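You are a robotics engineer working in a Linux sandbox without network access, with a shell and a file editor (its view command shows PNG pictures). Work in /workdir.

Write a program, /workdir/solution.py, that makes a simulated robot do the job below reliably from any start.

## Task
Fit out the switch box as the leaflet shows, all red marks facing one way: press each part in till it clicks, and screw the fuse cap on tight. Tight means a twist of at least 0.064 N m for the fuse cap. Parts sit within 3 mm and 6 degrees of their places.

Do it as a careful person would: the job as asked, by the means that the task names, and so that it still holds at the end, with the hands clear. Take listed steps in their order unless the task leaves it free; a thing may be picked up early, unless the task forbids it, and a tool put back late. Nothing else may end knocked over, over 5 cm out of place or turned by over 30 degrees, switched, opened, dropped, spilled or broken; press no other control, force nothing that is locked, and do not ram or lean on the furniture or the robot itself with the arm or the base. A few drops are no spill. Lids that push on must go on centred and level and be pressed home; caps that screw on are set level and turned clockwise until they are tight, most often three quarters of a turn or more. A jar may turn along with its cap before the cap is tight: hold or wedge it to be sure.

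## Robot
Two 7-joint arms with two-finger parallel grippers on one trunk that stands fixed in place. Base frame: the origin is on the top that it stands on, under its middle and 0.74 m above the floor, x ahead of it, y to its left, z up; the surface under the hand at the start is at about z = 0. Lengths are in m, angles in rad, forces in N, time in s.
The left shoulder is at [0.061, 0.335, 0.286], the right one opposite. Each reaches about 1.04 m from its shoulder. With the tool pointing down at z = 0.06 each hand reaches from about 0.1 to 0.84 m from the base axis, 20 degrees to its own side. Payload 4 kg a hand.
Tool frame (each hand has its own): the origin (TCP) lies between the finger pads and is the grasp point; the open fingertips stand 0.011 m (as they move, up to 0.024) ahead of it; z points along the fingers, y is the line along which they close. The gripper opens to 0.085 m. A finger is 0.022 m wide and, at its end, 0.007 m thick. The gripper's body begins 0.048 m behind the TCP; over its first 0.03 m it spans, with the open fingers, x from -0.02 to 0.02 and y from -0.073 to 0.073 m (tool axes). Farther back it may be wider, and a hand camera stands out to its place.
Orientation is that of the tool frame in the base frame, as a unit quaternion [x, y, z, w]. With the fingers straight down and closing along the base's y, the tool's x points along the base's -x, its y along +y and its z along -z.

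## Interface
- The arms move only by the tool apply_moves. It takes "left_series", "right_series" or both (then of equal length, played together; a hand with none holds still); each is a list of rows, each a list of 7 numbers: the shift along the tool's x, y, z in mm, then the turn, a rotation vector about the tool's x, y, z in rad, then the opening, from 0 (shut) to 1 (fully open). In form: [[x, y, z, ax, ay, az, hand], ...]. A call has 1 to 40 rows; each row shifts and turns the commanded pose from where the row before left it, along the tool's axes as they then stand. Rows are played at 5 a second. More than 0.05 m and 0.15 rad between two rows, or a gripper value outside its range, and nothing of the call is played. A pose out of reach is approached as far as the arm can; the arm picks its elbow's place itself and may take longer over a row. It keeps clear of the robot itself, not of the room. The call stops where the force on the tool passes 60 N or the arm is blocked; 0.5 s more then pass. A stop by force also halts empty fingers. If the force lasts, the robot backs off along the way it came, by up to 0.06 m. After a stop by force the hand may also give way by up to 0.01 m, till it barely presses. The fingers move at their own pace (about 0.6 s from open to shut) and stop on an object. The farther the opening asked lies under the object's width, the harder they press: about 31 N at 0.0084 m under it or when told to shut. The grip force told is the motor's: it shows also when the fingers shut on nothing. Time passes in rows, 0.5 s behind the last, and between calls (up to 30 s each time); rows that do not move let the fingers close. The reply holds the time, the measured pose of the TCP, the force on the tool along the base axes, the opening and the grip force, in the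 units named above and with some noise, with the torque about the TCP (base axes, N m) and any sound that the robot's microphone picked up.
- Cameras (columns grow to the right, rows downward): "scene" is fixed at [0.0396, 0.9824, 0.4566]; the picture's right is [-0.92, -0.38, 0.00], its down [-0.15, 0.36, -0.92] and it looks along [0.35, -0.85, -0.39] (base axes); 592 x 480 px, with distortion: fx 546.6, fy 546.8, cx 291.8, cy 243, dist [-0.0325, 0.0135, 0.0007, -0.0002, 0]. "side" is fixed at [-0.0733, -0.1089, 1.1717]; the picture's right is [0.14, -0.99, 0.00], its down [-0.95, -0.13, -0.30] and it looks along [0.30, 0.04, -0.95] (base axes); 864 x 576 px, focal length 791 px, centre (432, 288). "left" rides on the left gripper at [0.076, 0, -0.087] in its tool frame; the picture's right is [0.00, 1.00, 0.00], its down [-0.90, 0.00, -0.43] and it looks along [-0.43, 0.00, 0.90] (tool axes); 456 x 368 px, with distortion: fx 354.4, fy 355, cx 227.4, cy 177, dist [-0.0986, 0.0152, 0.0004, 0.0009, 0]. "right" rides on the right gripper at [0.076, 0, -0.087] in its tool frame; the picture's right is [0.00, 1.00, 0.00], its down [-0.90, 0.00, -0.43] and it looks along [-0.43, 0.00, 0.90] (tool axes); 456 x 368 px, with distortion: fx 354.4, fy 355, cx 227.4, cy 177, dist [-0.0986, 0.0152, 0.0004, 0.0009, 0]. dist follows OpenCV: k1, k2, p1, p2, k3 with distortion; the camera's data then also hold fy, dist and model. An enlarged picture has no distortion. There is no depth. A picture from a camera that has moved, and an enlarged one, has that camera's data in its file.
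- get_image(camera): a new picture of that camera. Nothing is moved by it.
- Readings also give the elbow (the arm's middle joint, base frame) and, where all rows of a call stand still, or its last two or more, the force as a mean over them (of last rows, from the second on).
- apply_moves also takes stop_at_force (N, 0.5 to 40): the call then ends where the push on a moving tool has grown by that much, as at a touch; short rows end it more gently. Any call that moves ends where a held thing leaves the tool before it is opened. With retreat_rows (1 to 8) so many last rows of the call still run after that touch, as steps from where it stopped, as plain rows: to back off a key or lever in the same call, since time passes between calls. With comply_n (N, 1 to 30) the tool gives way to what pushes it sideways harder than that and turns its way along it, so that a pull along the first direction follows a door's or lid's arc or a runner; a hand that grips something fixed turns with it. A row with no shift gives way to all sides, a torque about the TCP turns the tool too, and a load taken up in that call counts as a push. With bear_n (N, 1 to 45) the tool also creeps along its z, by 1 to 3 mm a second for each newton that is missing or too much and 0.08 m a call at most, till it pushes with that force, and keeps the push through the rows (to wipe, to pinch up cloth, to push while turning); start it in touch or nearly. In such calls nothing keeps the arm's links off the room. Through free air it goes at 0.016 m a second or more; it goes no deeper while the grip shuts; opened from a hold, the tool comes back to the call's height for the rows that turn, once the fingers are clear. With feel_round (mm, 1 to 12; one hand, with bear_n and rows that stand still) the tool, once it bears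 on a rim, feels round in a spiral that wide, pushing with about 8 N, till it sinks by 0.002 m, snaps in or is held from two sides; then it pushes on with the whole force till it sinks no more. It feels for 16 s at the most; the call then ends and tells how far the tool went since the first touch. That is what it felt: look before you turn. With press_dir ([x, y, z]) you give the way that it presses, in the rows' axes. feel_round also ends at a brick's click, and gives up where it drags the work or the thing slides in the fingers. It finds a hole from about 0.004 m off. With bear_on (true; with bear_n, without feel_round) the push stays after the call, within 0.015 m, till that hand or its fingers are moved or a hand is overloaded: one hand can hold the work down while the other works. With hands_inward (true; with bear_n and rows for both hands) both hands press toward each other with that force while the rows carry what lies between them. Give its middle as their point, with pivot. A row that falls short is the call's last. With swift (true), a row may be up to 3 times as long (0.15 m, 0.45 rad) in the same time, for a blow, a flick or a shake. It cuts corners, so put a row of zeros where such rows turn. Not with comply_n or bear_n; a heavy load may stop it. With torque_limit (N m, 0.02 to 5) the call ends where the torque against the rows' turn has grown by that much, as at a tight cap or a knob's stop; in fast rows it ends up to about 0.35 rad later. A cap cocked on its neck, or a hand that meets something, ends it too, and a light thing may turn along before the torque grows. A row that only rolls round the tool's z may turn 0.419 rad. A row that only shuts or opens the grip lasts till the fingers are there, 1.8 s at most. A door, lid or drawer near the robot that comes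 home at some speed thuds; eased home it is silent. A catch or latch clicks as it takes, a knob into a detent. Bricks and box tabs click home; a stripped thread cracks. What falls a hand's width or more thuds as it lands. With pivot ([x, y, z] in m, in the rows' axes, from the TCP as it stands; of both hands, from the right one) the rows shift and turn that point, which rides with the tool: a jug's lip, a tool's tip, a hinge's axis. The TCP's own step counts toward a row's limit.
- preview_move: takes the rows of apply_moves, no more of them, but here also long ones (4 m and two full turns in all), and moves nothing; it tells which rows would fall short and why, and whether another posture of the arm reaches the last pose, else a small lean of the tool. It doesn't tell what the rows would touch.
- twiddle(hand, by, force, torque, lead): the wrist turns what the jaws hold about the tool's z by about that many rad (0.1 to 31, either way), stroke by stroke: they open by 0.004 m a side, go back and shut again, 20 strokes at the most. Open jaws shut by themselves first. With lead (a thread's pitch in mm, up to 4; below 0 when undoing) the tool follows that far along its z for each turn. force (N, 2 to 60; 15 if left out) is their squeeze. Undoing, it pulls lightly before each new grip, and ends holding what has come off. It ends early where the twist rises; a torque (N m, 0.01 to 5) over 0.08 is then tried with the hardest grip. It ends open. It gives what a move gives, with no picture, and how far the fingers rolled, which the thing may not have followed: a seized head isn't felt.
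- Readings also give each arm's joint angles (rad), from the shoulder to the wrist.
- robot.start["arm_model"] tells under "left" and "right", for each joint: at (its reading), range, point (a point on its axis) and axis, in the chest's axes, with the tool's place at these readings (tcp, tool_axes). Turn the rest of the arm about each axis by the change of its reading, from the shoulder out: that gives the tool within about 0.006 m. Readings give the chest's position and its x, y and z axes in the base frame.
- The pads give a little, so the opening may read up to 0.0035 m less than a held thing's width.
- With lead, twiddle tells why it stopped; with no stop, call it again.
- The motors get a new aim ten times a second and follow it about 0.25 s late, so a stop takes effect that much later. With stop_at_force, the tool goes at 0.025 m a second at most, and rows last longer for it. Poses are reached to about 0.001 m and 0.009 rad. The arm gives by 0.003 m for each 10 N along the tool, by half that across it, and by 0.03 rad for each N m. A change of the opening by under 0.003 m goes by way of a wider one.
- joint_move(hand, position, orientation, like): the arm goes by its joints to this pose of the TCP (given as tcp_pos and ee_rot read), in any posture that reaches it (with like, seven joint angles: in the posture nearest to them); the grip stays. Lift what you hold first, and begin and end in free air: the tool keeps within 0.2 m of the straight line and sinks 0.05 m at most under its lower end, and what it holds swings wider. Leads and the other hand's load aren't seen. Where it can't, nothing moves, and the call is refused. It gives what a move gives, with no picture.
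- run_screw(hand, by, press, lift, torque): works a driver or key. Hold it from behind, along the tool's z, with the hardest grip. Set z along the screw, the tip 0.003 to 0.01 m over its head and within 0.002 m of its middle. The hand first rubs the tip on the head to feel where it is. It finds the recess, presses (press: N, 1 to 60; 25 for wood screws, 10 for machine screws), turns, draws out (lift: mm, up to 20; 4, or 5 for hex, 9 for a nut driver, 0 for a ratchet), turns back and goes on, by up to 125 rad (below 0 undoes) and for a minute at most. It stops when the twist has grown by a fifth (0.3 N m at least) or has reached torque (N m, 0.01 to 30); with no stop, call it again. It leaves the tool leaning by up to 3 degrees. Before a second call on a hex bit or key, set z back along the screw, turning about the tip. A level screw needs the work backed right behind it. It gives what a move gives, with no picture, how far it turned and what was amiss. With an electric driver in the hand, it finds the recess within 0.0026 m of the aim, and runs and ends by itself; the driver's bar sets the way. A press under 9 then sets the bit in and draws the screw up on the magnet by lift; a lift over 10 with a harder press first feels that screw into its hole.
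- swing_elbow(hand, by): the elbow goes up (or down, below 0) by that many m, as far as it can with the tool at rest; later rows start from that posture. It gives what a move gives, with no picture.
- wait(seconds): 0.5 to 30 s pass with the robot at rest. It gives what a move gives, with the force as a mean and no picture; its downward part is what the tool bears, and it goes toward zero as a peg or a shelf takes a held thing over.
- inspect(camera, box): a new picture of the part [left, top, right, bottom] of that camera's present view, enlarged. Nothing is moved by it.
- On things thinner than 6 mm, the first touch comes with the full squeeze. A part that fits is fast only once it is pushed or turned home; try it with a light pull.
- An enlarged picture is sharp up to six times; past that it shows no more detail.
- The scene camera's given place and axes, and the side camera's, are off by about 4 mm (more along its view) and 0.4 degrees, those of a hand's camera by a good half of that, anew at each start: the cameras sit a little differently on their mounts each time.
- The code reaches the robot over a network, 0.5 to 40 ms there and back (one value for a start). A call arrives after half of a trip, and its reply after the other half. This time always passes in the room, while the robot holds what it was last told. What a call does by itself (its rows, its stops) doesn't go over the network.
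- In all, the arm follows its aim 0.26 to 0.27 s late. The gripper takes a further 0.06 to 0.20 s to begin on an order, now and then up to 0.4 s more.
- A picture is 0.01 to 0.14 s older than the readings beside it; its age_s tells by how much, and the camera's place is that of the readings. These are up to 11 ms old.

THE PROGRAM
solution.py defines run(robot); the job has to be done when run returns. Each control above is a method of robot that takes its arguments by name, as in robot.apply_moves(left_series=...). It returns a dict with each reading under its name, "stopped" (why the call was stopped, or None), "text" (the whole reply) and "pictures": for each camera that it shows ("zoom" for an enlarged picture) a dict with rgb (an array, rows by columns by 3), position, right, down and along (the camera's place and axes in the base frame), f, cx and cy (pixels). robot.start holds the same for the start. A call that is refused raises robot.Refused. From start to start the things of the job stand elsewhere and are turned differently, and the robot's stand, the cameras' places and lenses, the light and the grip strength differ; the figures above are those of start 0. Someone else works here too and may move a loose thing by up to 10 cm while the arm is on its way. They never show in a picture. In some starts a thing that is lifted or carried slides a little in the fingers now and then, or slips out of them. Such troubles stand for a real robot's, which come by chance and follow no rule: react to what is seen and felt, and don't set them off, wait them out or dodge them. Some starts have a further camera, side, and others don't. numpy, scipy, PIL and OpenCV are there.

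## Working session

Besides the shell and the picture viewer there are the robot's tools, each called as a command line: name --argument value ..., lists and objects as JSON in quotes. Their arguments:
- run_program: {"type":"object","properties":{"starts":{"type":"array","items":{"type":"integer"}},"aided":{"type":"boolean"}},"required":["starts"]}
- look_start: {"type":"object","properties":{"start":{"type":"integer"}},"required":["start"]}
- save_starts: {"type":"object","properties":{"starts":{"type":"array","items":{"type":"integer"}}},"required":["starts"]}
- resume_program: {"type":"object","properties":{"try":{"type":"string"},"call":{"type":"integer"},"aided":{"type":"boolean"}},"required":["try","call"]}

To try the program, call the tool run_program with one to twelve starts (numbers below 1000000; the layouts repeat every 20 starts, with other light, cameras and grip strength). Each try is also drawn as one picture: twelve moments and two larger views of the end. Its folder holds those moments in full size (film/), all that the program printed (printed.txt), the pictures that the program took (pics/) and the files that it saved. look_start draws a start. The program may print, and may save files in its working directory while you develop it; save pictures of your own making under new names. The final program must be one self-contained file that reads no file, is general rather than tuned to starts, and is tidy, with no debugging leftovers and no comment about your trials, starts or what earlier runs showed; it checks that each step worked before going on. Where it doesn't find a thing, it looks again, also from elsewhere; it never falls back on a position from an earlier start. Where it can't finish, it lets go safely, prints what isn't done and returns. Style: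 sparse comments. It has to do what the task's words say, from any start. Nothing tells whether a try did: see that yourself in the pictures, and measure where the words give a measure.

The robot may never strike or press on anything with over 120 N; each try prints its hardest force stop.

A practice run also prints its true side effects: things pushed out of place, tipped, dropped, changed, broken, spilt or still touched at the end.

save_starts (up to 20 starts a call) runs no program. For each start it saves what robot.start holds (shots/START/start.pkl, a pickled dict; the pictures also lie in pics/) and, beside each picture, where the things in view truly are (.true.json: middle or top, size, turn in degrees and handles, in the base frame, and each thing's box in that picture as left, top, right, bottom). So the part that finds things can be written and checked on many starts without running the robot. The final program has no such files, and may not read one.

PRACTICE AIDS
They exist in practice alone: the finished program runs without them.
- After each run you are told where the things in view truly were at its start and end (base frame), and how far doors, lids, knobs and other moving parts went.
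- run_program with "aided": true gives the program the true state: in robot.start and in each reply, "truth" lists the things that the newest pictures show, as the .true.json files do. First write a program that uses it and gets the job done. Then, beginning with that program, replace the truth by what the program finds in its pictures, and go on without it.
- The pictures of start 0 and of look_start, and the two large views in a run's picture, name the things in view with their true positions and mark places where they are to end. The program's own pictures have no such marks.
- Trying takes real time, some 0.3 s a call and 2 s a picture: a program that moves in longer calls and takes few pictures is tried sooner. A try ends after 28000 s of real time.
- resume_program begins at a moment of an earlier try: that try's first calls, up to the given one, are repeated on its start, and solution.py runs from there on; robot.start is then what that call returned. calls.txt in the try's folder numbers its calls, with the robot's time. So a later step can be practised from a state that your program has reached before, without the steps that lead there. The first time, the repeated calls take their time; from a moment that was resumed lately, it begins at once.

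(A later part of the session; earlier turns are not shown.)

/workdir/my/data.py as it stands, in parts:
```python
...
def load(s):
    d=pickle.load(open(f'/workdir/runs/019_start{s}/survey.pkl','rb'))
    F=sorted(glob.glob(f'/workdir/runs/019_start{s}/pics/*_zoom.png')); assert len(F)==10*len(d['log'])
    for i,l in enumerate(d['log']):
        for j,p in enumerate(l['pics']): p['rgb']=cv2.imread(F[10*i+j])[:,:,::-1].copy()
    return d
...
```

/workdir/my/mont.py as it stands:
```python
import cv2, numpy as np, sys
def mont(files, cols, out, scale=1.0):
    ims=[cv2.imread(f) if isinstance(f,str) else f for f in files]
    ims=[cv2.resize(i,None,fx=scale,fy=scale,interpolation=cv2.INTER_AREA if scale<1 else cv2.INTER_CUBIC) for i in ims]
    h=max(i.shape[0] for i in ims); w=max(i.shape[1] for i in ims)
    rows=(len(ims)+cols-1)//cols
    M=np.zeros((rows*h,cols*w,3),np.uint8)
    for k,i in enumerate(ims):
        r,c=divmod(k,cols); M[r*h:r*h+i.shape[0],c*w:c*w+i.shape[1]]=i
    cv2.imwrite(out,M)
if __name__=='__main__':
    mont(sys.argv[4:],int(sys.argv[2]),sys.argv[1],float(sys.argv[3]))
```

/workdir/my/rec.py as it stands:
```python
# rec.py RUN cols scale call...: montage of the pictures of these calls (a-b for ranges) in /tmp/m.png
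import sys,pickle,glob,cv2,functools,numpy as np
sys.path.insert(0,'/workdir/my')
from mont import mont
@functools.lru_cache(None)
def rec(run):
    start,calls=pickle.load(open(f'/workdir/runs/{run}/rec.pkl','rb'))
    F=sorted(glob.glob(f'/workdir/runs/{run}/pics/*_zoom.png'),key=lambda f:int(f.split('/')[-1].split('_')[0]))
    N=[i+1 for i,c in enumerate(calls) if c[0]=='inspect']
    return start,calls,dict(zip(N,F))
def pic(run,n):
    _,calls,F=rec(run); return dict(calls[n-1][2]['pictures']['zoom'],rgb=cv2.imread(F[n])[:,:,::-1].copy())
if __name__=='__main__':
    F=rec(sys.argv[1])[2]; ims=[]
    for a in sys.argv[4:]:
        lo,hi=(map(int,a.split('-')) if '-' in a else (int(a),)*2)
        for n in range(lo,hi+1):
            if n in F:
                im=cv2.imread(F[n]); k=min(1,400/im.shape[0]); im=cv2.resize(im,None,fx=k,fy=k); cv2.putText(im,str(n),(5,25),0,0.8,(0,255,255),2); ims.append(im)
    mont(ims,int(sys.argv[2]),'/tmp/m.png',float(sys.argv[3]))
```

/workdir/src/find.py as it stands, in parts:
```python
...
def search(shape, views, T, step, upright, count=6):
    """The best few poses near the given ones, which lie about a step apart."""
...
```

```bash
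cd /workdir && for s in 40 41 43 44 46 47 49; do echo "--- $s"; sed -n '/== knob/,/== fuse cap/p' runs/022_start$s/log.txt | grep -e 'held' -e 'see ' -e seated | cut -c1-200; done; python3 my/rec.py 022_start40 4 1 401 409 412 422; grep -h 'knob' runs/022_start40/printed.txt
```

```text
--- 40
 401  681.6 see knob mid [ 426.2 -543.7    8.3] yaw 37.2 tilt 0.0 fit 0.88 v1 SURE
 409  698.7 held [-0.  0. -0.] [  0.    0.  -11.2] fit 0.60 0.64 0.58 stay [-0.   0.1  0.3] [ 0.1  0.2 -0. ] true [-1.   0.3 -0.1] t0
 412  700.4 held [-0. -0.  0.] [ 0.  0. -0.] fit 0.40 0.46 0.49 stay [ 0.   0.  -0.1] [-0. -0.  0.] true [-1.   0.2  0.3] t0
 416  707.1    apply r {'bear_n': 18, 'feel_round': 3} [392.4 -82.5  82.9] F [0.7, -0.4, 1.5] gap 0.0302 the right tool went since the first touch: [-0.0015, -0.0007, -0.0098] / heard: snap / stopped 
 422  712.9 seated True [ 0.  -0.1  0.7] [ 0. -0. -0.] fit 0.84
--- 41
 358  562.3 see knob mid [ 373.1 -424.1    8.3] yaw -172.8 tilt 0.0 fit 0.92 v1 SURE
 366  573.7 held [-0. -0.  0.] [-0.  0. -0.] fit 0.51 0.51 0.49 stay [ 0.  -0.1 -0. ] [-0.2 -0.4  0. ] true [-0.6  0.4  0.6] t0
 369  575.3 held [-0. -0. -0.] [ 0. -0. -0.] fit 0.59 0.59 0.64 stay [ 0.  -0.1 -0.3] [-0.2 -0.3  0. ] true [-0.6  0.5  0.1] t0
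 373  580.6    apply r {'bear_n': 18, 'feel_round': 3} [446.2  27.7  83. ] F [0.9, -0.9, 1.6] gap 0.0298 the right tool went since the first touch: [0.0001, -0.0005, -0.0007] / heard: snap / stopped i
 379  585.7 seated True [ 0.3 -0.2  1.6] [ 0.  -0.   0.1] fit 0.86
--- 43
 511  798.8 see knob mid [ 596.5 -407.9    8.3] yaw 50.2 tilt 0.0 fit 0.90 v1 SURE
 519  815.6 held [-0. -0.  0.] [ 0. -0.  0.] fit 0.65 0.64 0.54 stay [ 0.  -0.1  1.2] [-0.2 -0.3  0. ] true [ 0.2  0.1 -0.2] t0
 522  817.1 held [ 0. -0.  0.] [0. 0. 0.] fit 0.65 0.66 0.59 stay [ 0.  -0.1  1.3] [-0.1 -0.3  0. ] true [-0.2 -0.7  0. ] t0
 532  828.4 seated True [-0.  -0.5  1.4] [ 0.  0. -0.] fit 0.86
--- 44
 437  734.9 see knob mid [ 419.1 -360.1   12.3] yaw 71.0 tilt 0.0 fit 0.75 v1 
 437  734.9 see knob mid [ 420.1 -359.8   12.3] yaw 70.9 tilt 0.0 fit 0.73 v2 SURE
 445  748.2 held [-0.  0.  0.] [ 0. -0. -0.] fit 0.56 0.58 0.45 stay [0.1 0.1 1.9] [ 0.2  0.1 -0. ] true [-0.7  1.2  0.4] t0
 448  749.7 held [-0.  0.  0.] [-0.  0. -0.] fit 0.54 0.55 0.51 stay [0.  0.1 1.7] [ 0.2  0.1 -0. ] true [-0.5  1.5  0.1] t0
 459  762.8 seated True [0.5 0.3 0.2] [-0.   0.  -0.1] fit 0.72
--- 46
 420  732.6 see knob mid [ 604.1 -333.9    8.3] yaw -147.2 tilt 0.0 fit 0.93 v1 SURE
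 428  744.5 held [-0. -0. -0.] [-0. -0. -0.] fit 0.53 0.53 0.46 stay [-0.1  0.1  1.1] [ 0.2 -0.1  0. ] true [0.5 0.7 0.8] t0
 431  746.2 held [-0. -0.  0.] [ 0.  0. -0.] fit 0.54 0.54 0.52 stay [-0.   0.1  1.7] [ 0.4 -0.2  0. ] true [0.8 0.2 0.4] t0
 441  758.1 seated True [-0.3 -0.1  0.9] [-0. -0. -0.] fit 0.89
--- 47
 395  642.7 see knob mid [ 158.1 -229.6    8.3] yaw 3.3 tilt 0.0 fit 0.92 v1 SURE
 403  653.8 held [ 0. -0. -0.] [ 0.  0. -0.] fit 0.59 0.59 0.56 stay [-0.  -0.1  0.3] [-0.   0.1  0. ] true [0.1 0.5 0.1] t0
 406  655.6 held [-0.  0.  0.] [0. 0. 0.] fit 0.57 0.57 0.55 stay [-0.  -0.  -0.6] [-0.   0.2 -0. ] true [ 0.9 -0.3  0.5] t0
 415  665.1 seated True [-0.  -0.1  0.4] [-0.   0.  -0.1] fit 0.93
--- 49
 398  602.5 see knob mid [ 447.3 -466.4    8.2] yaw -141.2 tilt 0.0 fit 0.88 v1 SURE
 406  615.0 held [-0. -0. -0.] [ 0.  0. -0.] fit 0.62 0.62 0.49 stay [0.  0.  2.3] [ 0.2  0.1 -0. ] true [-0.1 -0.5  0.2] t0
 409  616.6 held [ 0. -0.  0.] [0. 0. 0.] fit 0.59 0.59 0.53 stay [0. 0. 2.] [ 0.1  0.  -0. ] true [0.4 0.  0.9] t0
 413  621.9    apply r {'bear_n': 18, 'feel_round': 3} [306.1  15.   82. ] F [-0.1, 0.3, 0.6] gap 0.0301 the right tool went since the first touch: [-0.0004, -0.0002, -0.0007] / heard: snap / stopped 
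 419  626.9 seated True [ 0.1 -0.2  1. ] [ 0.  0. -0.] fit 0.87
```

```bash
cd /workdir && cat > my/heard.py <<'P'
import sys,pickle
for run in sys.argv[1:]:
    start,calls=pickle.load(open(f'runs/{run}/rec.pkl','rb'))
    out=[]
    for n,(name,k,r) in enumerate(calls,1):
        if isinstance(r,dict):
            h=[l for l in r['text'].splitlines() if 'heard' in l]
            if h: out.append(f"{n}:{name[:3]}:{h[0][7:]}")
    print(run,' '.join(out))
P
python3 my/heard.py 022_start4{0,1,3,4,5,6,7,8,9}; sed -n '/== adaptor/,/== night/p' runs/022_start41/log.txt | cut -c1-220 | grep -v feel_round
```

```text
022_start40 129:app:snap 153:app:snap 177:app:snap 201:app:snap 225:app:snap 250:app:snap 275:app:snap 299:app:snap 325:app:pop, snap 327:app:pop 336:app:snap 361:app:snap 416:app:snap 465:app:snap 490:app:snap
022_start41 98:app:snap 122:app:snap 146:app:snap 170:app:snap 194:app:snap 218:app:snap 244:app:snap 268:app:snap 293:app:snap 318:app:snap 373:app:snap 479:app:snap 506:app:snap
022_start43 118:app:snap 142:app:snap 166:app:snap 189:app:snap 213:app:snap 237:app:snap 263:app:snap 288:app:snap 526:app:snap 603:app:snap 629:app:snap
022_start44 146:app:snap 170:app:snap 194:app:snap 218:app:snap 243:app:snap 293:app:snap 317:app:snap 341:app:snap 372:app:snap 396:app:snap 451:app:snap, pop 453:app:snap 507:app:snap 531:app:snap
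022_start45 111:app:snap 135:app:snap 159:app:snap 183:app:snap 209:app:snap 234:app:snap 257:app:snap 281:app:snap 306:app:pop, snap 308:app:pop 317:app:snap 318:app:pop 327:app:snap 352:app:snap
022_start46 133:app:snap 157:app:snap 181:app:snap 205:app:snap 229:app:snap 253:app:snap 293:app:snap 329:app:snap 354:app:snap 379:app:snap 435:app:snap 488:app:snap 512:app:snap
022_start47 108:app:snap 148:app:snap 171:app:snap 195:app:snap 221:app:snap 251:app:snap 275:app:snap 299:app:snap 323:app:snap 347:app:snap 409:app:snap 529:app:snap 555:app:snap
022_start48 106:app:snap 131:app:snap 157:app:snap
022_start49 107:app:snap 131:app:snap 155:app:snap 179:app:snap 203:app:snap 227:app:snap 251:app:snap 275:app:snap 337:app:pop, snap 338:app:snap 358:app:snap 413:app:snap 463:app:pop 464:app:snap, snap 488:app:pop 497:joi:snap 511:app:snap
 406  677.8 == adaptor
 406  677.8 plan direct right cost 0.1 lean 0 goal [443.9  78.   38.8]
 409  687.5 see adaptor mid [145.4  -9.4  24. ] yaw 14.0 tilt 0.0 fit 0.63 v1 
 409  687.5 see adaptor mid [145.4  -9.1  24. ] yaw 14.0 tilt 0.0 fit 0.69 v2 SURE
 409  687.5 examined adaptor -> [-0.3 -0.2  0. ] [0. 0. 0.]
 413  694.5    apply r {'stop_at_force': 5} [145.2  -8.8  50.8] F [0.8, -0.1, -0.1] gap 0.0484 
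 415  697.0 pick True gap 40.0
 417  701.5 held [ 7.6  0.  -3.4] [-0.  13.6  0. ] fit 0.47 0.55 0.58 stay [-0.   0.2  0.3] [ 0.4 -0.   0. ] true [ 0.3 -2.4 -2. ] t0
 418  701.5 box [-0.2 -0.4  0.1] [0. 0. 0.] sup 0.79 3140
 420  703.5 held [-0. -0.  0.] [ 0. -0.  0.] fit 0.69 0.69 0.73 stay [-0.   0.4 -0.3] [ 0.9 -0.  -0. ] true [ 0.2 -2.2 -2.6] t13
 421  703.5 box [-0.2  0.6 -0. ] [ 0.   0.  -0.2] sup 0.72 2439
 422  704.9 over [-0.5  0.2 20. ] [0.1 0.1 0.2]
 423  706.3    apply r {'stop_at_force': 5} [448.3  78.6 106.7] F [-0.2, -1.1, 0.4] gap 0.04 stopped in row 4 (right hand): the force on the tool changed by as much as was asked; the commanded pose now lies on the row's 
 425  740.2 in False [ 2.4  1.3 19.8] [ 0.3  0.7 -0.9]
 428  742.1 held [ 0. -0.  0.] [-0. -0. -0.] fit 0.62 0.64 0.65 stay [ 0.   0.4 -0.3] [ 0.9 -0.  -0. ] true [ 0.1 -2.5 -2.5] t14
 429  742.1 box [ 0.1  0.  -0.1] [ 0.  -0.   0.1] sup 0.83 3910
 431  743.9 held [-0. -0.  0.] [ 0. -0.  0.] fit 0.69 0.69 0.72 stay [-0.   0.5  0. ] [ 1.1 -0.  -0. ] true [ 0.3 -2.2 -2.5] t14
 432  743.9 box [ 0.1 -0.4  0. ] [ 0.  -0.  -0.1] sup 0.73 2425
 433  745.3 over [-0.6  0.6 19.9] [0.  0.2 0. ]
 434  746.6    apply r {'stop_at_force': 5} [448.3  78.8 106.7] F [0.1, 0.2, 1.3] gap 0.04 stopped in row 4 (right hand): the force on the tool changed by as much as was asked; the commanded pose now lies on the row's li
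 436  780.5 in False [ 2.6  2.3 19.6] [ 0.3  0.8 -1. ]
 439  782.5 held [-0. -0.  0.] [-0. -0. -0.] fit 0.69 0.69 0.72 stay [ 0.   0.4 -0.1] [ 0.9 -0.  -0. ] true [-0.1 -2.3 -2.2] t14
 440  782.5 box [ 0.   0.3 -0.1] [ 0.  -0.   0.1] sup 0.81 3899
 442  784.2 held [-0.  0.  0.] [-0. -0. -0.] fit 0.68 0.69 0.69 stay [-0.   0.3 -0.3] [ 0.8 -0.  -0. ] true [-0.4 -2.9 -2.8] t14
 443  784.2 box [-0.2 -0.   0. ] [-0. -0. -0.] sup 0.71 2445
 444  785.5 over [-0.4  0.1 20. ] [ 0.   0.2 -0. ]
 445  787.0    apply r {'stop_at_force': 5} [448.2  78.7 106.6] F [0.4, -0.9, 1.7] gap 0.04 stopped in row 5 (right hand): the force on the tool changed by as much as was asked; the commanded pose now lies on the row's l
 447  820.9 in False [ 1.7  4.7 19.1] [ 0.1  0.2 -1. ]
 448  822.0 TROUBLE the adaptor did not go in
 450  825.5 held [ 0. -0.  0.] [-0.  0. -0.] fit 0.53 0.52 0.55 stay [-0.   0.1 -0.6] [0.1 0.  0. ] true [ 0.  -2.4 -1.9] t13
 452  830.0    apply r {'stop_at_force': 2.5} [220.5  83.9  52.5] F [1.0, 0.2, 1.2] gap 0.04 stopped in row 10 (right hand): the force on the tool changed by as much as was asked; the commanded pose now lies on the row's
 455  833.2 == adaptor
 455  833.2 plan direct right cost 0.1 lean 0 goal [443.9  78.2  38.7]
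 458  840.8 see adaptor mid [219.4  70.3  24. ] yaw 0.1 tilt 0.0 fit 0.74 v1 
 458  840.8 examined adaptor -> [-1.1 -9.6 -4.6] [-0.  -0.1 -0.1]
 459  840.8 pick False gap 84.8
 459  840.8 == adaptor
 460  847.8 visit right [219.4  70.3  24. ] 0.25
 461  847.8 see adaptor mid [219.3  70.2  24. ] yaw -0.1 tilt 0.0 fit 0.81 v1 SURE
 461  847.8 examined adaptor -> [-0.1 -0.1 -0. ] [-0.   0.  -0.2]
 462  847.8 plan direct right cost 0.2 lean 0 goal [443.9  78.2  38.7]
 464  853.4 see adaptor mid [219.2  70.8  24. ] yaw 0.1 tilt 0.0 fit 0.77 v1 
 464  853.4 see adaptor mid [219.3  70.8  24. ] yaw 0.0 tilt 0.0 fit 0.82 v2 SURE
 464  853.4 examined adaptor -> [-0.   0.6  0. ] [0.  0.  0.1]
 468  859.7    apply r {'stop_at_force': 5} [219.3  70.9  50.3] F [0.0, -0.4, -0.1] gap 0.0619 
 470  862.4 pick True gap 41.9
 472  866.5 held [0. 0. 0.] [-0.  0. -0.] fit 0.54 0.58 0.54 stay [0.1 0.  0.2] [-0.  -0.3  0. ] true [ 1.  -0.3  0.4] t0
 473  866.5 box [ 0.1  0.2 -0. ] [ 0.   0.  -0.1] sup 0.69 3694
 475  868.4 held [-0. -0.  0.] [0. 0. 0.] fit 0.60 0.68 0.61 stay [ 0.3  0.1 -0.1] [-0.  -0.7  0. ] true [ 0.4 -0.   0.3] t0
 476  868.4 box [0.4 0.1 0.1] [0.  0.  0.1] sup 0.84 2408
 477  869.9 over [ 0.2 -0.3 18.4] [ 0.   0.2 -0.1]
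 478  873.3    apply r {'stop_at_force': 5} [444.4  78.5  94.4] F [-0.7, 0.9, -0.1] gap 0.0419 stopped in row 14 (right hand): the force on the tool changed by as much as was asked; the commanded pose now lies on the row
 479  875.1    apply r {'bear_n': 18} [444.4  78.9  88.5] F [-4.2, -1.8, 16.9] gap 0.0419 heard: snap
 479  875.1 in True [-1.1  0.5 -0.7] [ 0.2 -0.  -0.1]
 481  877.1 eased [-3.1 -1.8 14.4]
 485  880.6 seated True [-0.4 -0.1 -0.6] [ 0.  -0.  -0.2] fit 0.71
 485  880.6 done adaptor clicks 12
 485  880.6 == night lamp
```

View /tmp/m.png

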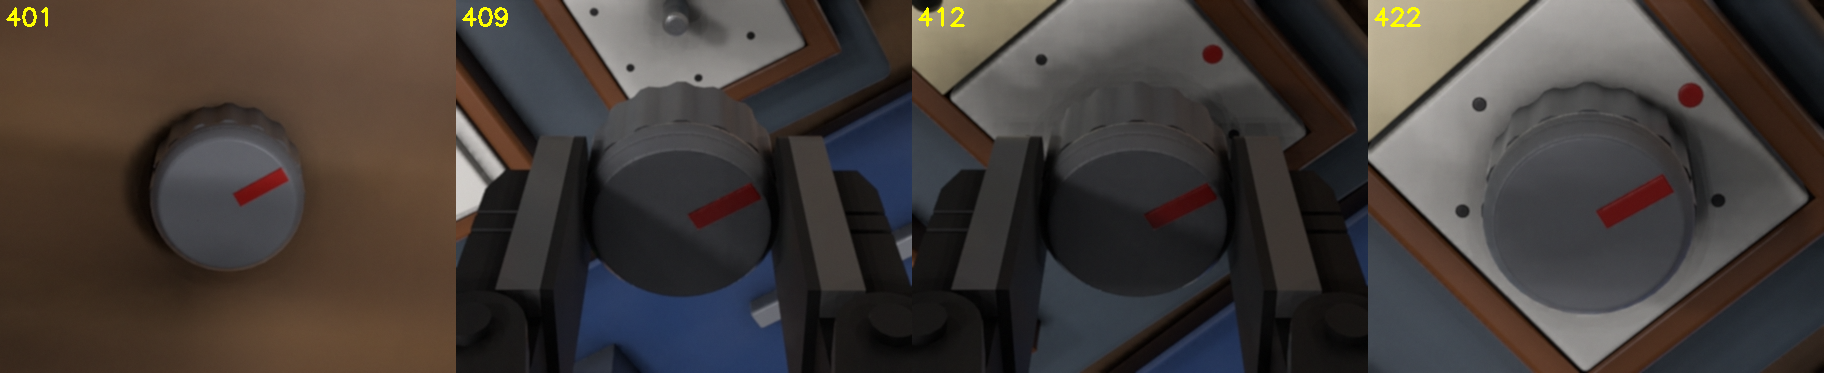

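```bash
cd /workdir && cat > my/held.py <<'P'
import sys,re,numpy as np
for run in sys.argv[1:]:
    kind=None;n=0
    for l in open(f'runs/{run}/log.txt'):
        if '== ' in l: kind=l.split('== ')[1].strip()
        if ' held ' in l and 'stay' in l:
            n+=1
            v=[np.array(x.split(),float) for x in re.findall(r'\[([^\]]*)\]',l)]
            t=re.search(r' t(\d+)',l)
            if np.abs(v[0]).max()>0.1 or np.abs(v[1]).max()>0.3 or len(v)>4 and np.abs(v[4]).max()>1.6: print(run[-2:],kind,l.strip()[:170])
    print(run,n)
P
python3 my/held.py 022_start4{0,1,2,3,4,5,6,7,8,9}
```

```text
40 narrow switch 246  453.4 held [ 1.9  0.  -2.2] [ 0.   4.7 -0. ] fit 0.56 0.67 0.69 stay [-0.1 -0.   1.8] [ 0.   0.3 -0. ] true [ 1.8 -0.1 -2.3] t0
40 frame 329  583.5 held [-0.1  0.7 -0.8] [-0.1 -1.1  0.1] fit 0.81 0.65 0.78 stay [0.1 0.7 0.8] [ 0.1 -1.1 -0.1] true [ 0.4 -0.7 -0. ] t0
40 knob 409  698.7 held [-0.  0. -0.] [  0.    0.  -11.2] fit 0.60 0.64 0.58 stay [-0.   0.1  0.3] [ 0.1  0.2 -0. ] true [-1.   0.3 -0.1] t0
022_start40 32
41 frame 286  472.1 held [-0.1 -0.6  1.9] [ 0.  -1.7  0.2] fit 0.76 0.73 0.62 stay [ 0.1 -0.6 -1.9] [-0.  -1.7 -0.2] true [-0.4  0.6  2.3] t0
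41 frame 289  473.9 held [ 0. -0.  0.] [0. 0. 0.] fit 0.88 0.88 0.80 stay [-0.1 -0.2  0.5] [0.  1.3 0.2] true [0.2 1.1 1.8] t2
41 frame 311  499.8 held [-0.1 -0.1  4.9] [-0.  -0.4 -0.1] fit 0.53 0.73 0.70 stay [ 0.1 -0.1  2. ] [-0.  -1.4 -0.1] true [1.  0.3 5. ] t0
41 frame 314  501.5 held [ 0.  0. -0.] [-0.  0.  0.] fit 0.74 0.75 0.73 stay [0.1 0.  0.1] [ 0.  -0.2 -0.1] true [ 0.5 -0.1  5.4] t0
41 adaptor 417  701.5 held [ 7.6  0.  -3.4] [-0.  13.6  0. ] fit 0.47 0.55 0.58 stay [-0.   0.2  0.3] [ 0.4 -0.   0. ] true [ 0.3 -2.4 -2. ] t0
41 adaptor 420  703.5 held [-0. -0.  0.] [ 0. -0.  0.] fit 0.69 0.69 0.73 stay [-0.   0.4 -0.3] [ 0.9 -0.  -0. ] true [ 0.2 -2.2 -2.6] t13
41 adaptor 428  742.1 held [ 0. -0.  0.] [-0. -0. -0.] fit 0.62 0.64 0.65 stay [ 0.   0.4 -0.3] [ 0.9 -0.  -0. ] true [ 0.1 -2.5 -2.5] t14
41 adaptor 431  743.9 held [-0. -0.  0.] [ 0. -0.  0.] fit 0.69 0.69 0.72 stay [-0.   0.5  0. ] [ 1.1 -0.  -0. ] true [ 0.3 -2.2 -2.5] t14
41 adaptor 439  782.5 held [-0. -0.  0.] [-0. -0. -0.] fit 0.69 0.69 0.72 stay [ 0.   0.4 -0.1] [ 0.9 -0.  -0. ] true [-0.1 -2.3 -2.2] t14
41 adaptor 442  784.2 held [-0.  0.  0.] [-0. -0. -0.] fit 0.68 0.69 0.69 stay [-0.   0.3 -0.3] [ 0.8 -0.  -0. ] true [-0.4 -2.9 -2.8] t14
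41 adaptor 450  825.5 held [ 0. -0.  0.] [-0.  0. -0.] fit 0.53 0.52 0.55 stay [-0.   0.1 -0.6] [0.1 0.  0. ] true [ 0.  -2.4 -1.9] t13
41 night lamp 499  906.4 held [ 0.  -0.1  1. ] [-0.  7.  0.] fit 0.43 0.50 0.61 stay [-0.   0.1  1.1] [ 0.2 -0.  -0. ] true [-0.4  2.3  0.6] t5
41 night lamp 502  908.4 held [ 0. -0.  0.] [ 0.  0. -0.] fit 0.63 0.52 0.62 stay [-0.1  0.2  0.5] [ 0.4 -0.   0. ] true [-0.3  2.1  0.6] t1
022_start41 37
022_start42 21
43 pilot lamp 114  253.2 held [ 0. -0.  0.] [ 0.  0. -0.] fit 0.59 0.58 0.56 stay [ 0.1 -0.7 -1.2] [-2.4  0.   0. ] true [ 0.5  0.7 -2.5] t0
43 narrow switch 135  285.5 held [-0. -0.  0.] [0. 0. 0.] fit 0.60 0.60 0.58 stay [ 0.1 -0.1  2.2] [-0.  -0.5  0. ] true [-0.3 -0.4  3.2] t0
43 narrow switch 138  287.2 held [0. 0. 0.] [-0.  0.  0.] fit 0.60 0.63 0.60 stay [ 0.1 -0.1  2.3] [ 0.  -0.2 -0. ] true [-0.8 -0.2  2.8] t0
43 fan regulator 183  354.5 held [0. 0. 0.] [-0. -0. -0.] fit 0.64 0.66 0.50 stay [-0.3 -0.1 -1.5] [-0.   0.9  0. ] true [ 1.1  0.1 -3.2] t2
43 fan regulator 186  356.2 held [ 0. -0. -0.] [-0.  0.  0.] fit 0.64 0.71 0.58 stay [ 0.2 -0.1 -1.2] [ 0.  -0.6  0. ] true [ 1.2  0.1 -3.3] t2
43 frame 317  537.6 held [-0.1 -0.3 -2.1] [ 0.  -1.  -0.1] fit 0.80 0.80 0.74 stay [-0.1  0.3  2.1] [0.  1.  0.1] true [ 1.  -0.4 -0.2] t0
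43 frame 408  652.3 held [-0.1 -0.1  1.6] [ 0.  -1.2 -0. ] fit 0.85 0.84 0.80 stay [-0.1  0.1 -1.6] [0.  1.2 0. ] true [0.5 0.1 0.2] t0
43 frame 419  664.2 held [ 0.  -0.1 -3.8] [ 0.  -1.  -0.2] fit 0.77 0.79 0.72 stay [-0.1  0.1  3.8] [0.  1.  0.2] true [-0.4  0.   0.1] t0
43 adaptor 599 1002.4 held [ 0. -0.  0.] [ 0. -0. -0.] fit 0.58 0.59 0.55 stay [0.5 0.  0.5] [ 0.  -1.2  0. ] true [ 0.8 -0.5  2.1] t0
022_start43 39
022_start44 31
45 frame 310  503.7 held [-0.  -0.2 -4.6] [-0.  -0.1  0.1] fit 0.78 0.80 0.75 stay [-0.   0.2  4.6] [-0.   0.1 -0.1] true [-0.9 -0.4  0.3] t0
45 fuse 369  572.9 held [0.9 0.  8.3] [-0. 14.  0.] fit 0.58 0.65 0.73 stay [-0.1 -0.  -0.2] [0.  0.3 0. ] true [ 3.1 -0.4 11.8] t0
45 fuse 372  575.3 held [-3.9  0.  -1.5] [-0.  -6.9 -0. ] fit 0.58 0.68 0.70 stay [0.  0.  0.5] [-0.  -0.1 -0. ] true [ 4.3  0.1 10.6] t14
45 fuse 378  584.1 held [ 0. -0. -0.] [-0. -0. -0.] fit 0.57 0.57 0.65 stay [-0.   0.  -0.2] [-0.   0.1  0. ] true [ 4.7 -0.2 11.3] t7
45 fuse 381  585.9 held [3.8 0.  1.8] [-0.   7.3  0. ] fit 0.57 0.66 0.64 stay [-0.1  0.  -0.3] [-0.   0.3  0. ] true [ 3.9  0.1 11.8] t7
45 fuse 387  593.2 held [-7.7 -0.   0.1] [ -0.  -13.6  -0. ] fit 0.58 0.68 0.68 stay [ 0. -0. -0.] [ 0.  -0.1 -0. ] true [ 4.3 -0.4 14.5] t15
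45 fuse 390  595.9 held [-0. -0. -0.] [-0. -0.  0.] fit 0.71 0.67 0.72 stay [ 0.1 -0.  -0.4] [ 0.  -0.4 -0. ] true [ 4.  -0.2 14.8] t1
45 fuse 396  608.9 held [0. 0. 0.] [-0. -0. -0.] fit 0.55 0.64 0.64 stay [ 0.  0. -0.] [ 0.  -0.1 -0. ] true [ 4.2  0.3 14.6] t2
022_start45 31
46 two-pin socket 286  503.1 held [ 0.4  0.  -2.5] [ 0.   1.6 -0. ] fit 0.54 0.54 0.47 stay [-0.4  0.   2.5] [-0.   1.6  0. ] true [ 1.2  0.6 -2.1] t0
46 two-pin socket 289  505.2 held [-0.  0.  0.] [-0.  0. -0.] fit 0.58 0.60 0.63 stay [-0.1 -0.   0.8] [0.  0.5 0. ] true [ 1.7 -0.1 -2.6] t1
46 frame 347  615.7 held [-0.1  0.4 -0.7] [-0.  -1.5  0.2] fit 0.81 0.81 0.77 stay [0.1 0.4 0.7] [ 0.  -1.5 -0.2] true [ 0.6 -0.  -0.7] t0
46 adaptor 481  885.8 held [-0.  0.  0.] [-0.  0. -0.] fit 0.74 0.74 0.67 stay [ 0.4 -0.1  1.9] [-0.  -0.9 -0. ] true [0.9 0.2 2.4] t1
46 adaptor 484  887.8 held [0. 0. 0.] [ 0. -0.  0.] fit 0.73 0.73 0.66 stay [ 0.3 -0.1  1.9] [-0.  -0.7 -0. ] true [ 1.5 -0.5  2.7] t1
022_start46 30
47 fuse 364  598.5 held [-4.6 -0.  11.1] [-0.  -6.7 -0. ] fit 0.46 0.73 0.71 stay [0.  0.  0.2] [ 0. -0. -0.] true [ 0.5  0.4 11.8] t1
47 fuse 367  600.7 held [ 0.  0. -0.] [ 0. -0.  0.] fit 0.82 0.77 0.75 stay [0.  0.  0.1] [ 0.1 -0.2 -0. ] true [ 0.7 -0.1 12.3] t7
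47 fuse 373  610.1 held [ 0. -0.  0.] [-0.  0.  0.] fit 0.68 0.74 0.67 stay [0.  0.  0.4] [ 0.  -0.1 -0. ] true [ 0.6  0.5 12.4] t7
47 fuse 376  611.9 held [-0.2  0.   9.6] [ 0.   3.7 -0. ] fit 0.68 0.75 0.74 stay [-0.  -0.   0.1] [-0.1  0.1 -0. ] true [ 0.7 -0.1 21.9] t7
022_start47 33
48 fan regulator 198  344.6 held [11.8 -0.  -2.6] [-0. 29. -0.] fit 0.31 0.42 0.43 stay [0.2 0.  0.5] [ 0.  -0.5  0. ] true [-372.8   68.6   65.4] t152
48 fan regulator 201  347.6 held [ 4.6  0.  -9.9] [ 0.  20.7 -0. ] fit 0.29 0.59 0.60 stay [ 0.2 -0.   0.1] [-0.  -0.7 -0. ] true [-353.4   66.9   76.5] t152
022_start48 9
49 wide switch 272  445.0 held [-0.  0.  0.] [-0. -0.  0.] fit 0.61 0.60 0.54 stay [0.1 0.1 0.1] [-0.  -0.1  0. ] true [ 1.1  0.5 -1.7] t0
49 night lamp 481  768.9 held [ 5.2 -0.   0.2] [-0.  11.2 -0. ] fit 0.57 0.64 0.64 stay [-0.  -0.2 -0.2] [-0.4  0.  -0. ] true [-0.3 -1.  -0. ] t0
49 night lamp 503  810.7 held [-8.1 -0.1 -1.6] [  0.  -16.3   0. ] fit 0.51 0.61 0.63 stay [ 0.   0.1 -0.6] [0.3 0.  0. ] true [-0.  -1.  -1.2] t14
022_start49 38
```

```bash
cd /workdir && sed -n '/== fan reg/,$p' runs/022_start48/log.txt | cut -c1-230 | head -70
```

```text
 163  303.6 == fan regulator
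 163  303.6 plan direct left cost 0.0 lean 0 goal [ 363.4 -125.6   24. ]
 167  309.0 see fan regulator mid [391.5 211.8  24.5] yaw -3.3 tilt 0.0 fit 0.90 v1 SURE
 167  309.0 examined fan regulator -> [0.7 0.7 0. ] [-0. -0.  0.]
 171  314.7    apply l {'stop_at_force': 5} [391.  211.8  46.7] F [0.6, 0.6, -0.7] gap 0.0654 
 175  319.3 DOUBT [391.5 211.8  24.5]
 175  319.3 TROUBLE the fan regulator was not in the grip
 175  319.3 == fan regulator
 177  321.8 visit left [392. 212.   0.] 0.34
 179  321.8 see knob mid [413.9 385.   17.3] yaw 73.2 tilt 116.8 fit 0.18 v1 
 180  321.8 see knob mid [371.1 384.8  17.3] yaw 153.8 tilt 116.8 fit 0.19 v1 
 182  326.5 visit left [400. 116.   0.] 0.34
 184  326.5 see fan regulator mid [413.7 126.3  24.5] yaw -3.3 tilt 0.0 fit 0.93 v1 SURE
 184  326.5 plan direct left cost 0.0 lean 0 goal [ 363.4 -125.6   24. ]
 188  330.9 see fan regulator mid [414.2 126.6  24.5] yaw -3.5 tilt 0.0 fit 0.88 v1 SURE
 188  330.9 examined fan regulator -> [0.5 0.3 0. ] [ 0.   0.  -0.2]
 192  336.5    apply l {'stop_at_force': 5} [414.  126.6  46.9] F [0.4, -0.5, 0.8] gap 0.0655 
 194  339.3 pick True gap 35.0
 195  340.1    joint r  [ 200.2 -548.9  325.1] F [-0.2, 0.1, 0.3] gap 0.0523 stopped (left hand): the held thing left the tool; the commanded pose is now the measured one
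 198  344.6 held [11.8 -0.  -2.6] [-0. 29. -0.] fit 0.31 0.42 0.43 stay [0.2 0.  0.5] [ 0.  -0.5  0. ] true [-372.8   68.6   65.4] t152
 199  344.6 box [ 0.1  0.1 -0.1] [ 0.  -0.  -0.1] sup 0.80 1365
 201  347.6 held [ 4.6  0.  -9.9] [ 0.  20.7 -0. ] fit 0.29 0.59 0.60 stay [ 0.2 -0.   0.1] [-0.  -0.7 -0. ] true [-353.4   66.9   76.5] t152
 202  347.6 box [-0.4 -0.2 -0. ] [ 0.   0.  -0.2] sup 0.64 1054
 202  347.6 TROUBLE the fan regulator cannot be fitted as it is held
 202  347.6 DOUBT [ 363.7 -127.    75.6]
 203  349.0 == fan regulator
 204  350.7 visit left [ 448. -112.    0.] 0.34
 206  350.7 see knob mid [ 475.7 -188.7    8.3] yaw -43.1 tilt 0.0 fit 0.23 v1 
 207  350.7 see fuse cap mid [ 519.9 -205.5   13.4] yaw -27.6 tilt 87.8 fit 0.42 v1 
 208  356.1 visit left [200. -92.   0.] 0.34
 210  356.1 see fuse holder mid [ 270.6 -193.1   18. ] yaw 0.4 tilt 0.0 fit 0.47 v1 
 211  356.1 see fan regulator mid [ 216.7 -150.3   35.5] yaw -85.7 tilt 61.4 fit 0.34 v1 
 212  361.5 visit left [476.  -8.   0.] 0.34
 214  361.5 see knob mid [ 485.  -152.6    8.2] yaw -132.6 tilt 0.0 fit 0.06 v1 
 215  361.5 see adaptor mid [ 516.7 -156.4   28.5] yaw 129.8 tilt 77.8 fit 0.33 v1 
 216  366.5 visit left [400. 248.   0.] 0.34
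 218  366.5 see fuse cap mid [542.3 315.7  15.1] yaw 105.3 tilt 91.3 fit 0.41 v1 
 219  366.5 see narrow switch mid [542.5 156.8  28.4] yaw 179.7 tilt 107.3 fit 0.43 v1 
 220  366.5 see narrow switch mid [541.9 245.6  27.8] yaw 1.2 tilt 136.4 fit 0.35 v1 
 221  372.1 visit left [536. 180.   0.] 0.34
 223  372.1 see narrow switch mid [523.9 257.   24.6] yaw 15.9 tilt 148.0 fit 0.37 v1 
 224  377.8 visit left [ 212. -284.    0.] 0.34
 226  377.8 see fuse holder mid [ 294.1 -204.6   18. ] yaw 89.0 tilt 0.0 fit 0.42 v1 
 227  377.8 see knob mid [ 229.5 -236.1   12.3] yaw -86.1 tilt 0.0 fit 0.16 v1 
 228  377.8 see fuse cap mid [ 222.6 -247.7   14.5] yaw -16.6 tilt 57.9 fit 0.33 v1 
 229  382.7 visit left [ 468. -208.    0.] 0.34
 233  394.3 visit right [ 636. -392.    0.] 0.34
 235  394.3 see fuse cap mid [ 501.7 -537.6   14.5] yaw -1.1 tilt 92.1 fit 0.29 v1 
 236  397.0 visit right [ 536. -368.    0.] 0.34
 238  397.0 see fuse cap mid [ 541.7 -458.5   10. ] yaw -11.6 tilt 0.0 fit 0.24 v1 
 239  397.0 see fuse cap mid [ 540.6 -483.7   15.1] yaw -135.4 tilt 100.7 fit 0.24 v1 
 241  404.1 visit right [400. 244.   0.] 0.34
 243  404.1 see fan regulator mid [410.7 234.4  21.2] yaw -146.4 tilt 149.8 fit 0.88 v1 
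 244  404.1 see knob mid [289.8 411.1   8.3] yaw -3.8 tilt 0.0 fit 0.03 v1 
 245  413.3 visit right [410.7 234.4  21.2] 0.25
 246  413.3 see fan regulator mid [411.1 233.9  23.3] yaw -147.4 tilt 151.8 fit 0.91 v1 
 246  413.3 see fan regulator mid [411.2 234.   23.4] yaw -147.4 tilt 151.8 fit 0.87 v2 SURE
 246  413.3 examined fan regulator -> [-0.6 -2.4 -1.7] [-2.1  1.2  0.5]
 247  413.3 plan direct None
 247  413.3 plan STAGE None
 247  413.3 plan STAGE right cost 3.6 lean 105 goal [445.5 -14.5  22.5]
 252  436.2 see fan regulator mid [410.5 235.   21.1] yaw 33.1 tilt 150.5 fit 0.90 v1 
 252  436.2 see fan regulator mid [411.3 233.6  22.5] yaw 33.3 tilt 151.9 fit 0.86 v3 SURE
 252  436.2 examined fan regulator -> [0.6 0.1 1. ] [ -2.    0.  179.9]
 253  436.2 pick False gap 85.4
 254  440.0 == fan regulator
 254  440.0 plan direct None
 254  440.0 plan STAGE None
 254  440.0 plan STAGE right cost 3.7 lean 105 goal [445.5 -14.5  22.5]
 257  453.5 see fan regulator mid [410.5 234.6  21.3] yaw -147.0 tilt 149.6 fit 0.89 v1 
```

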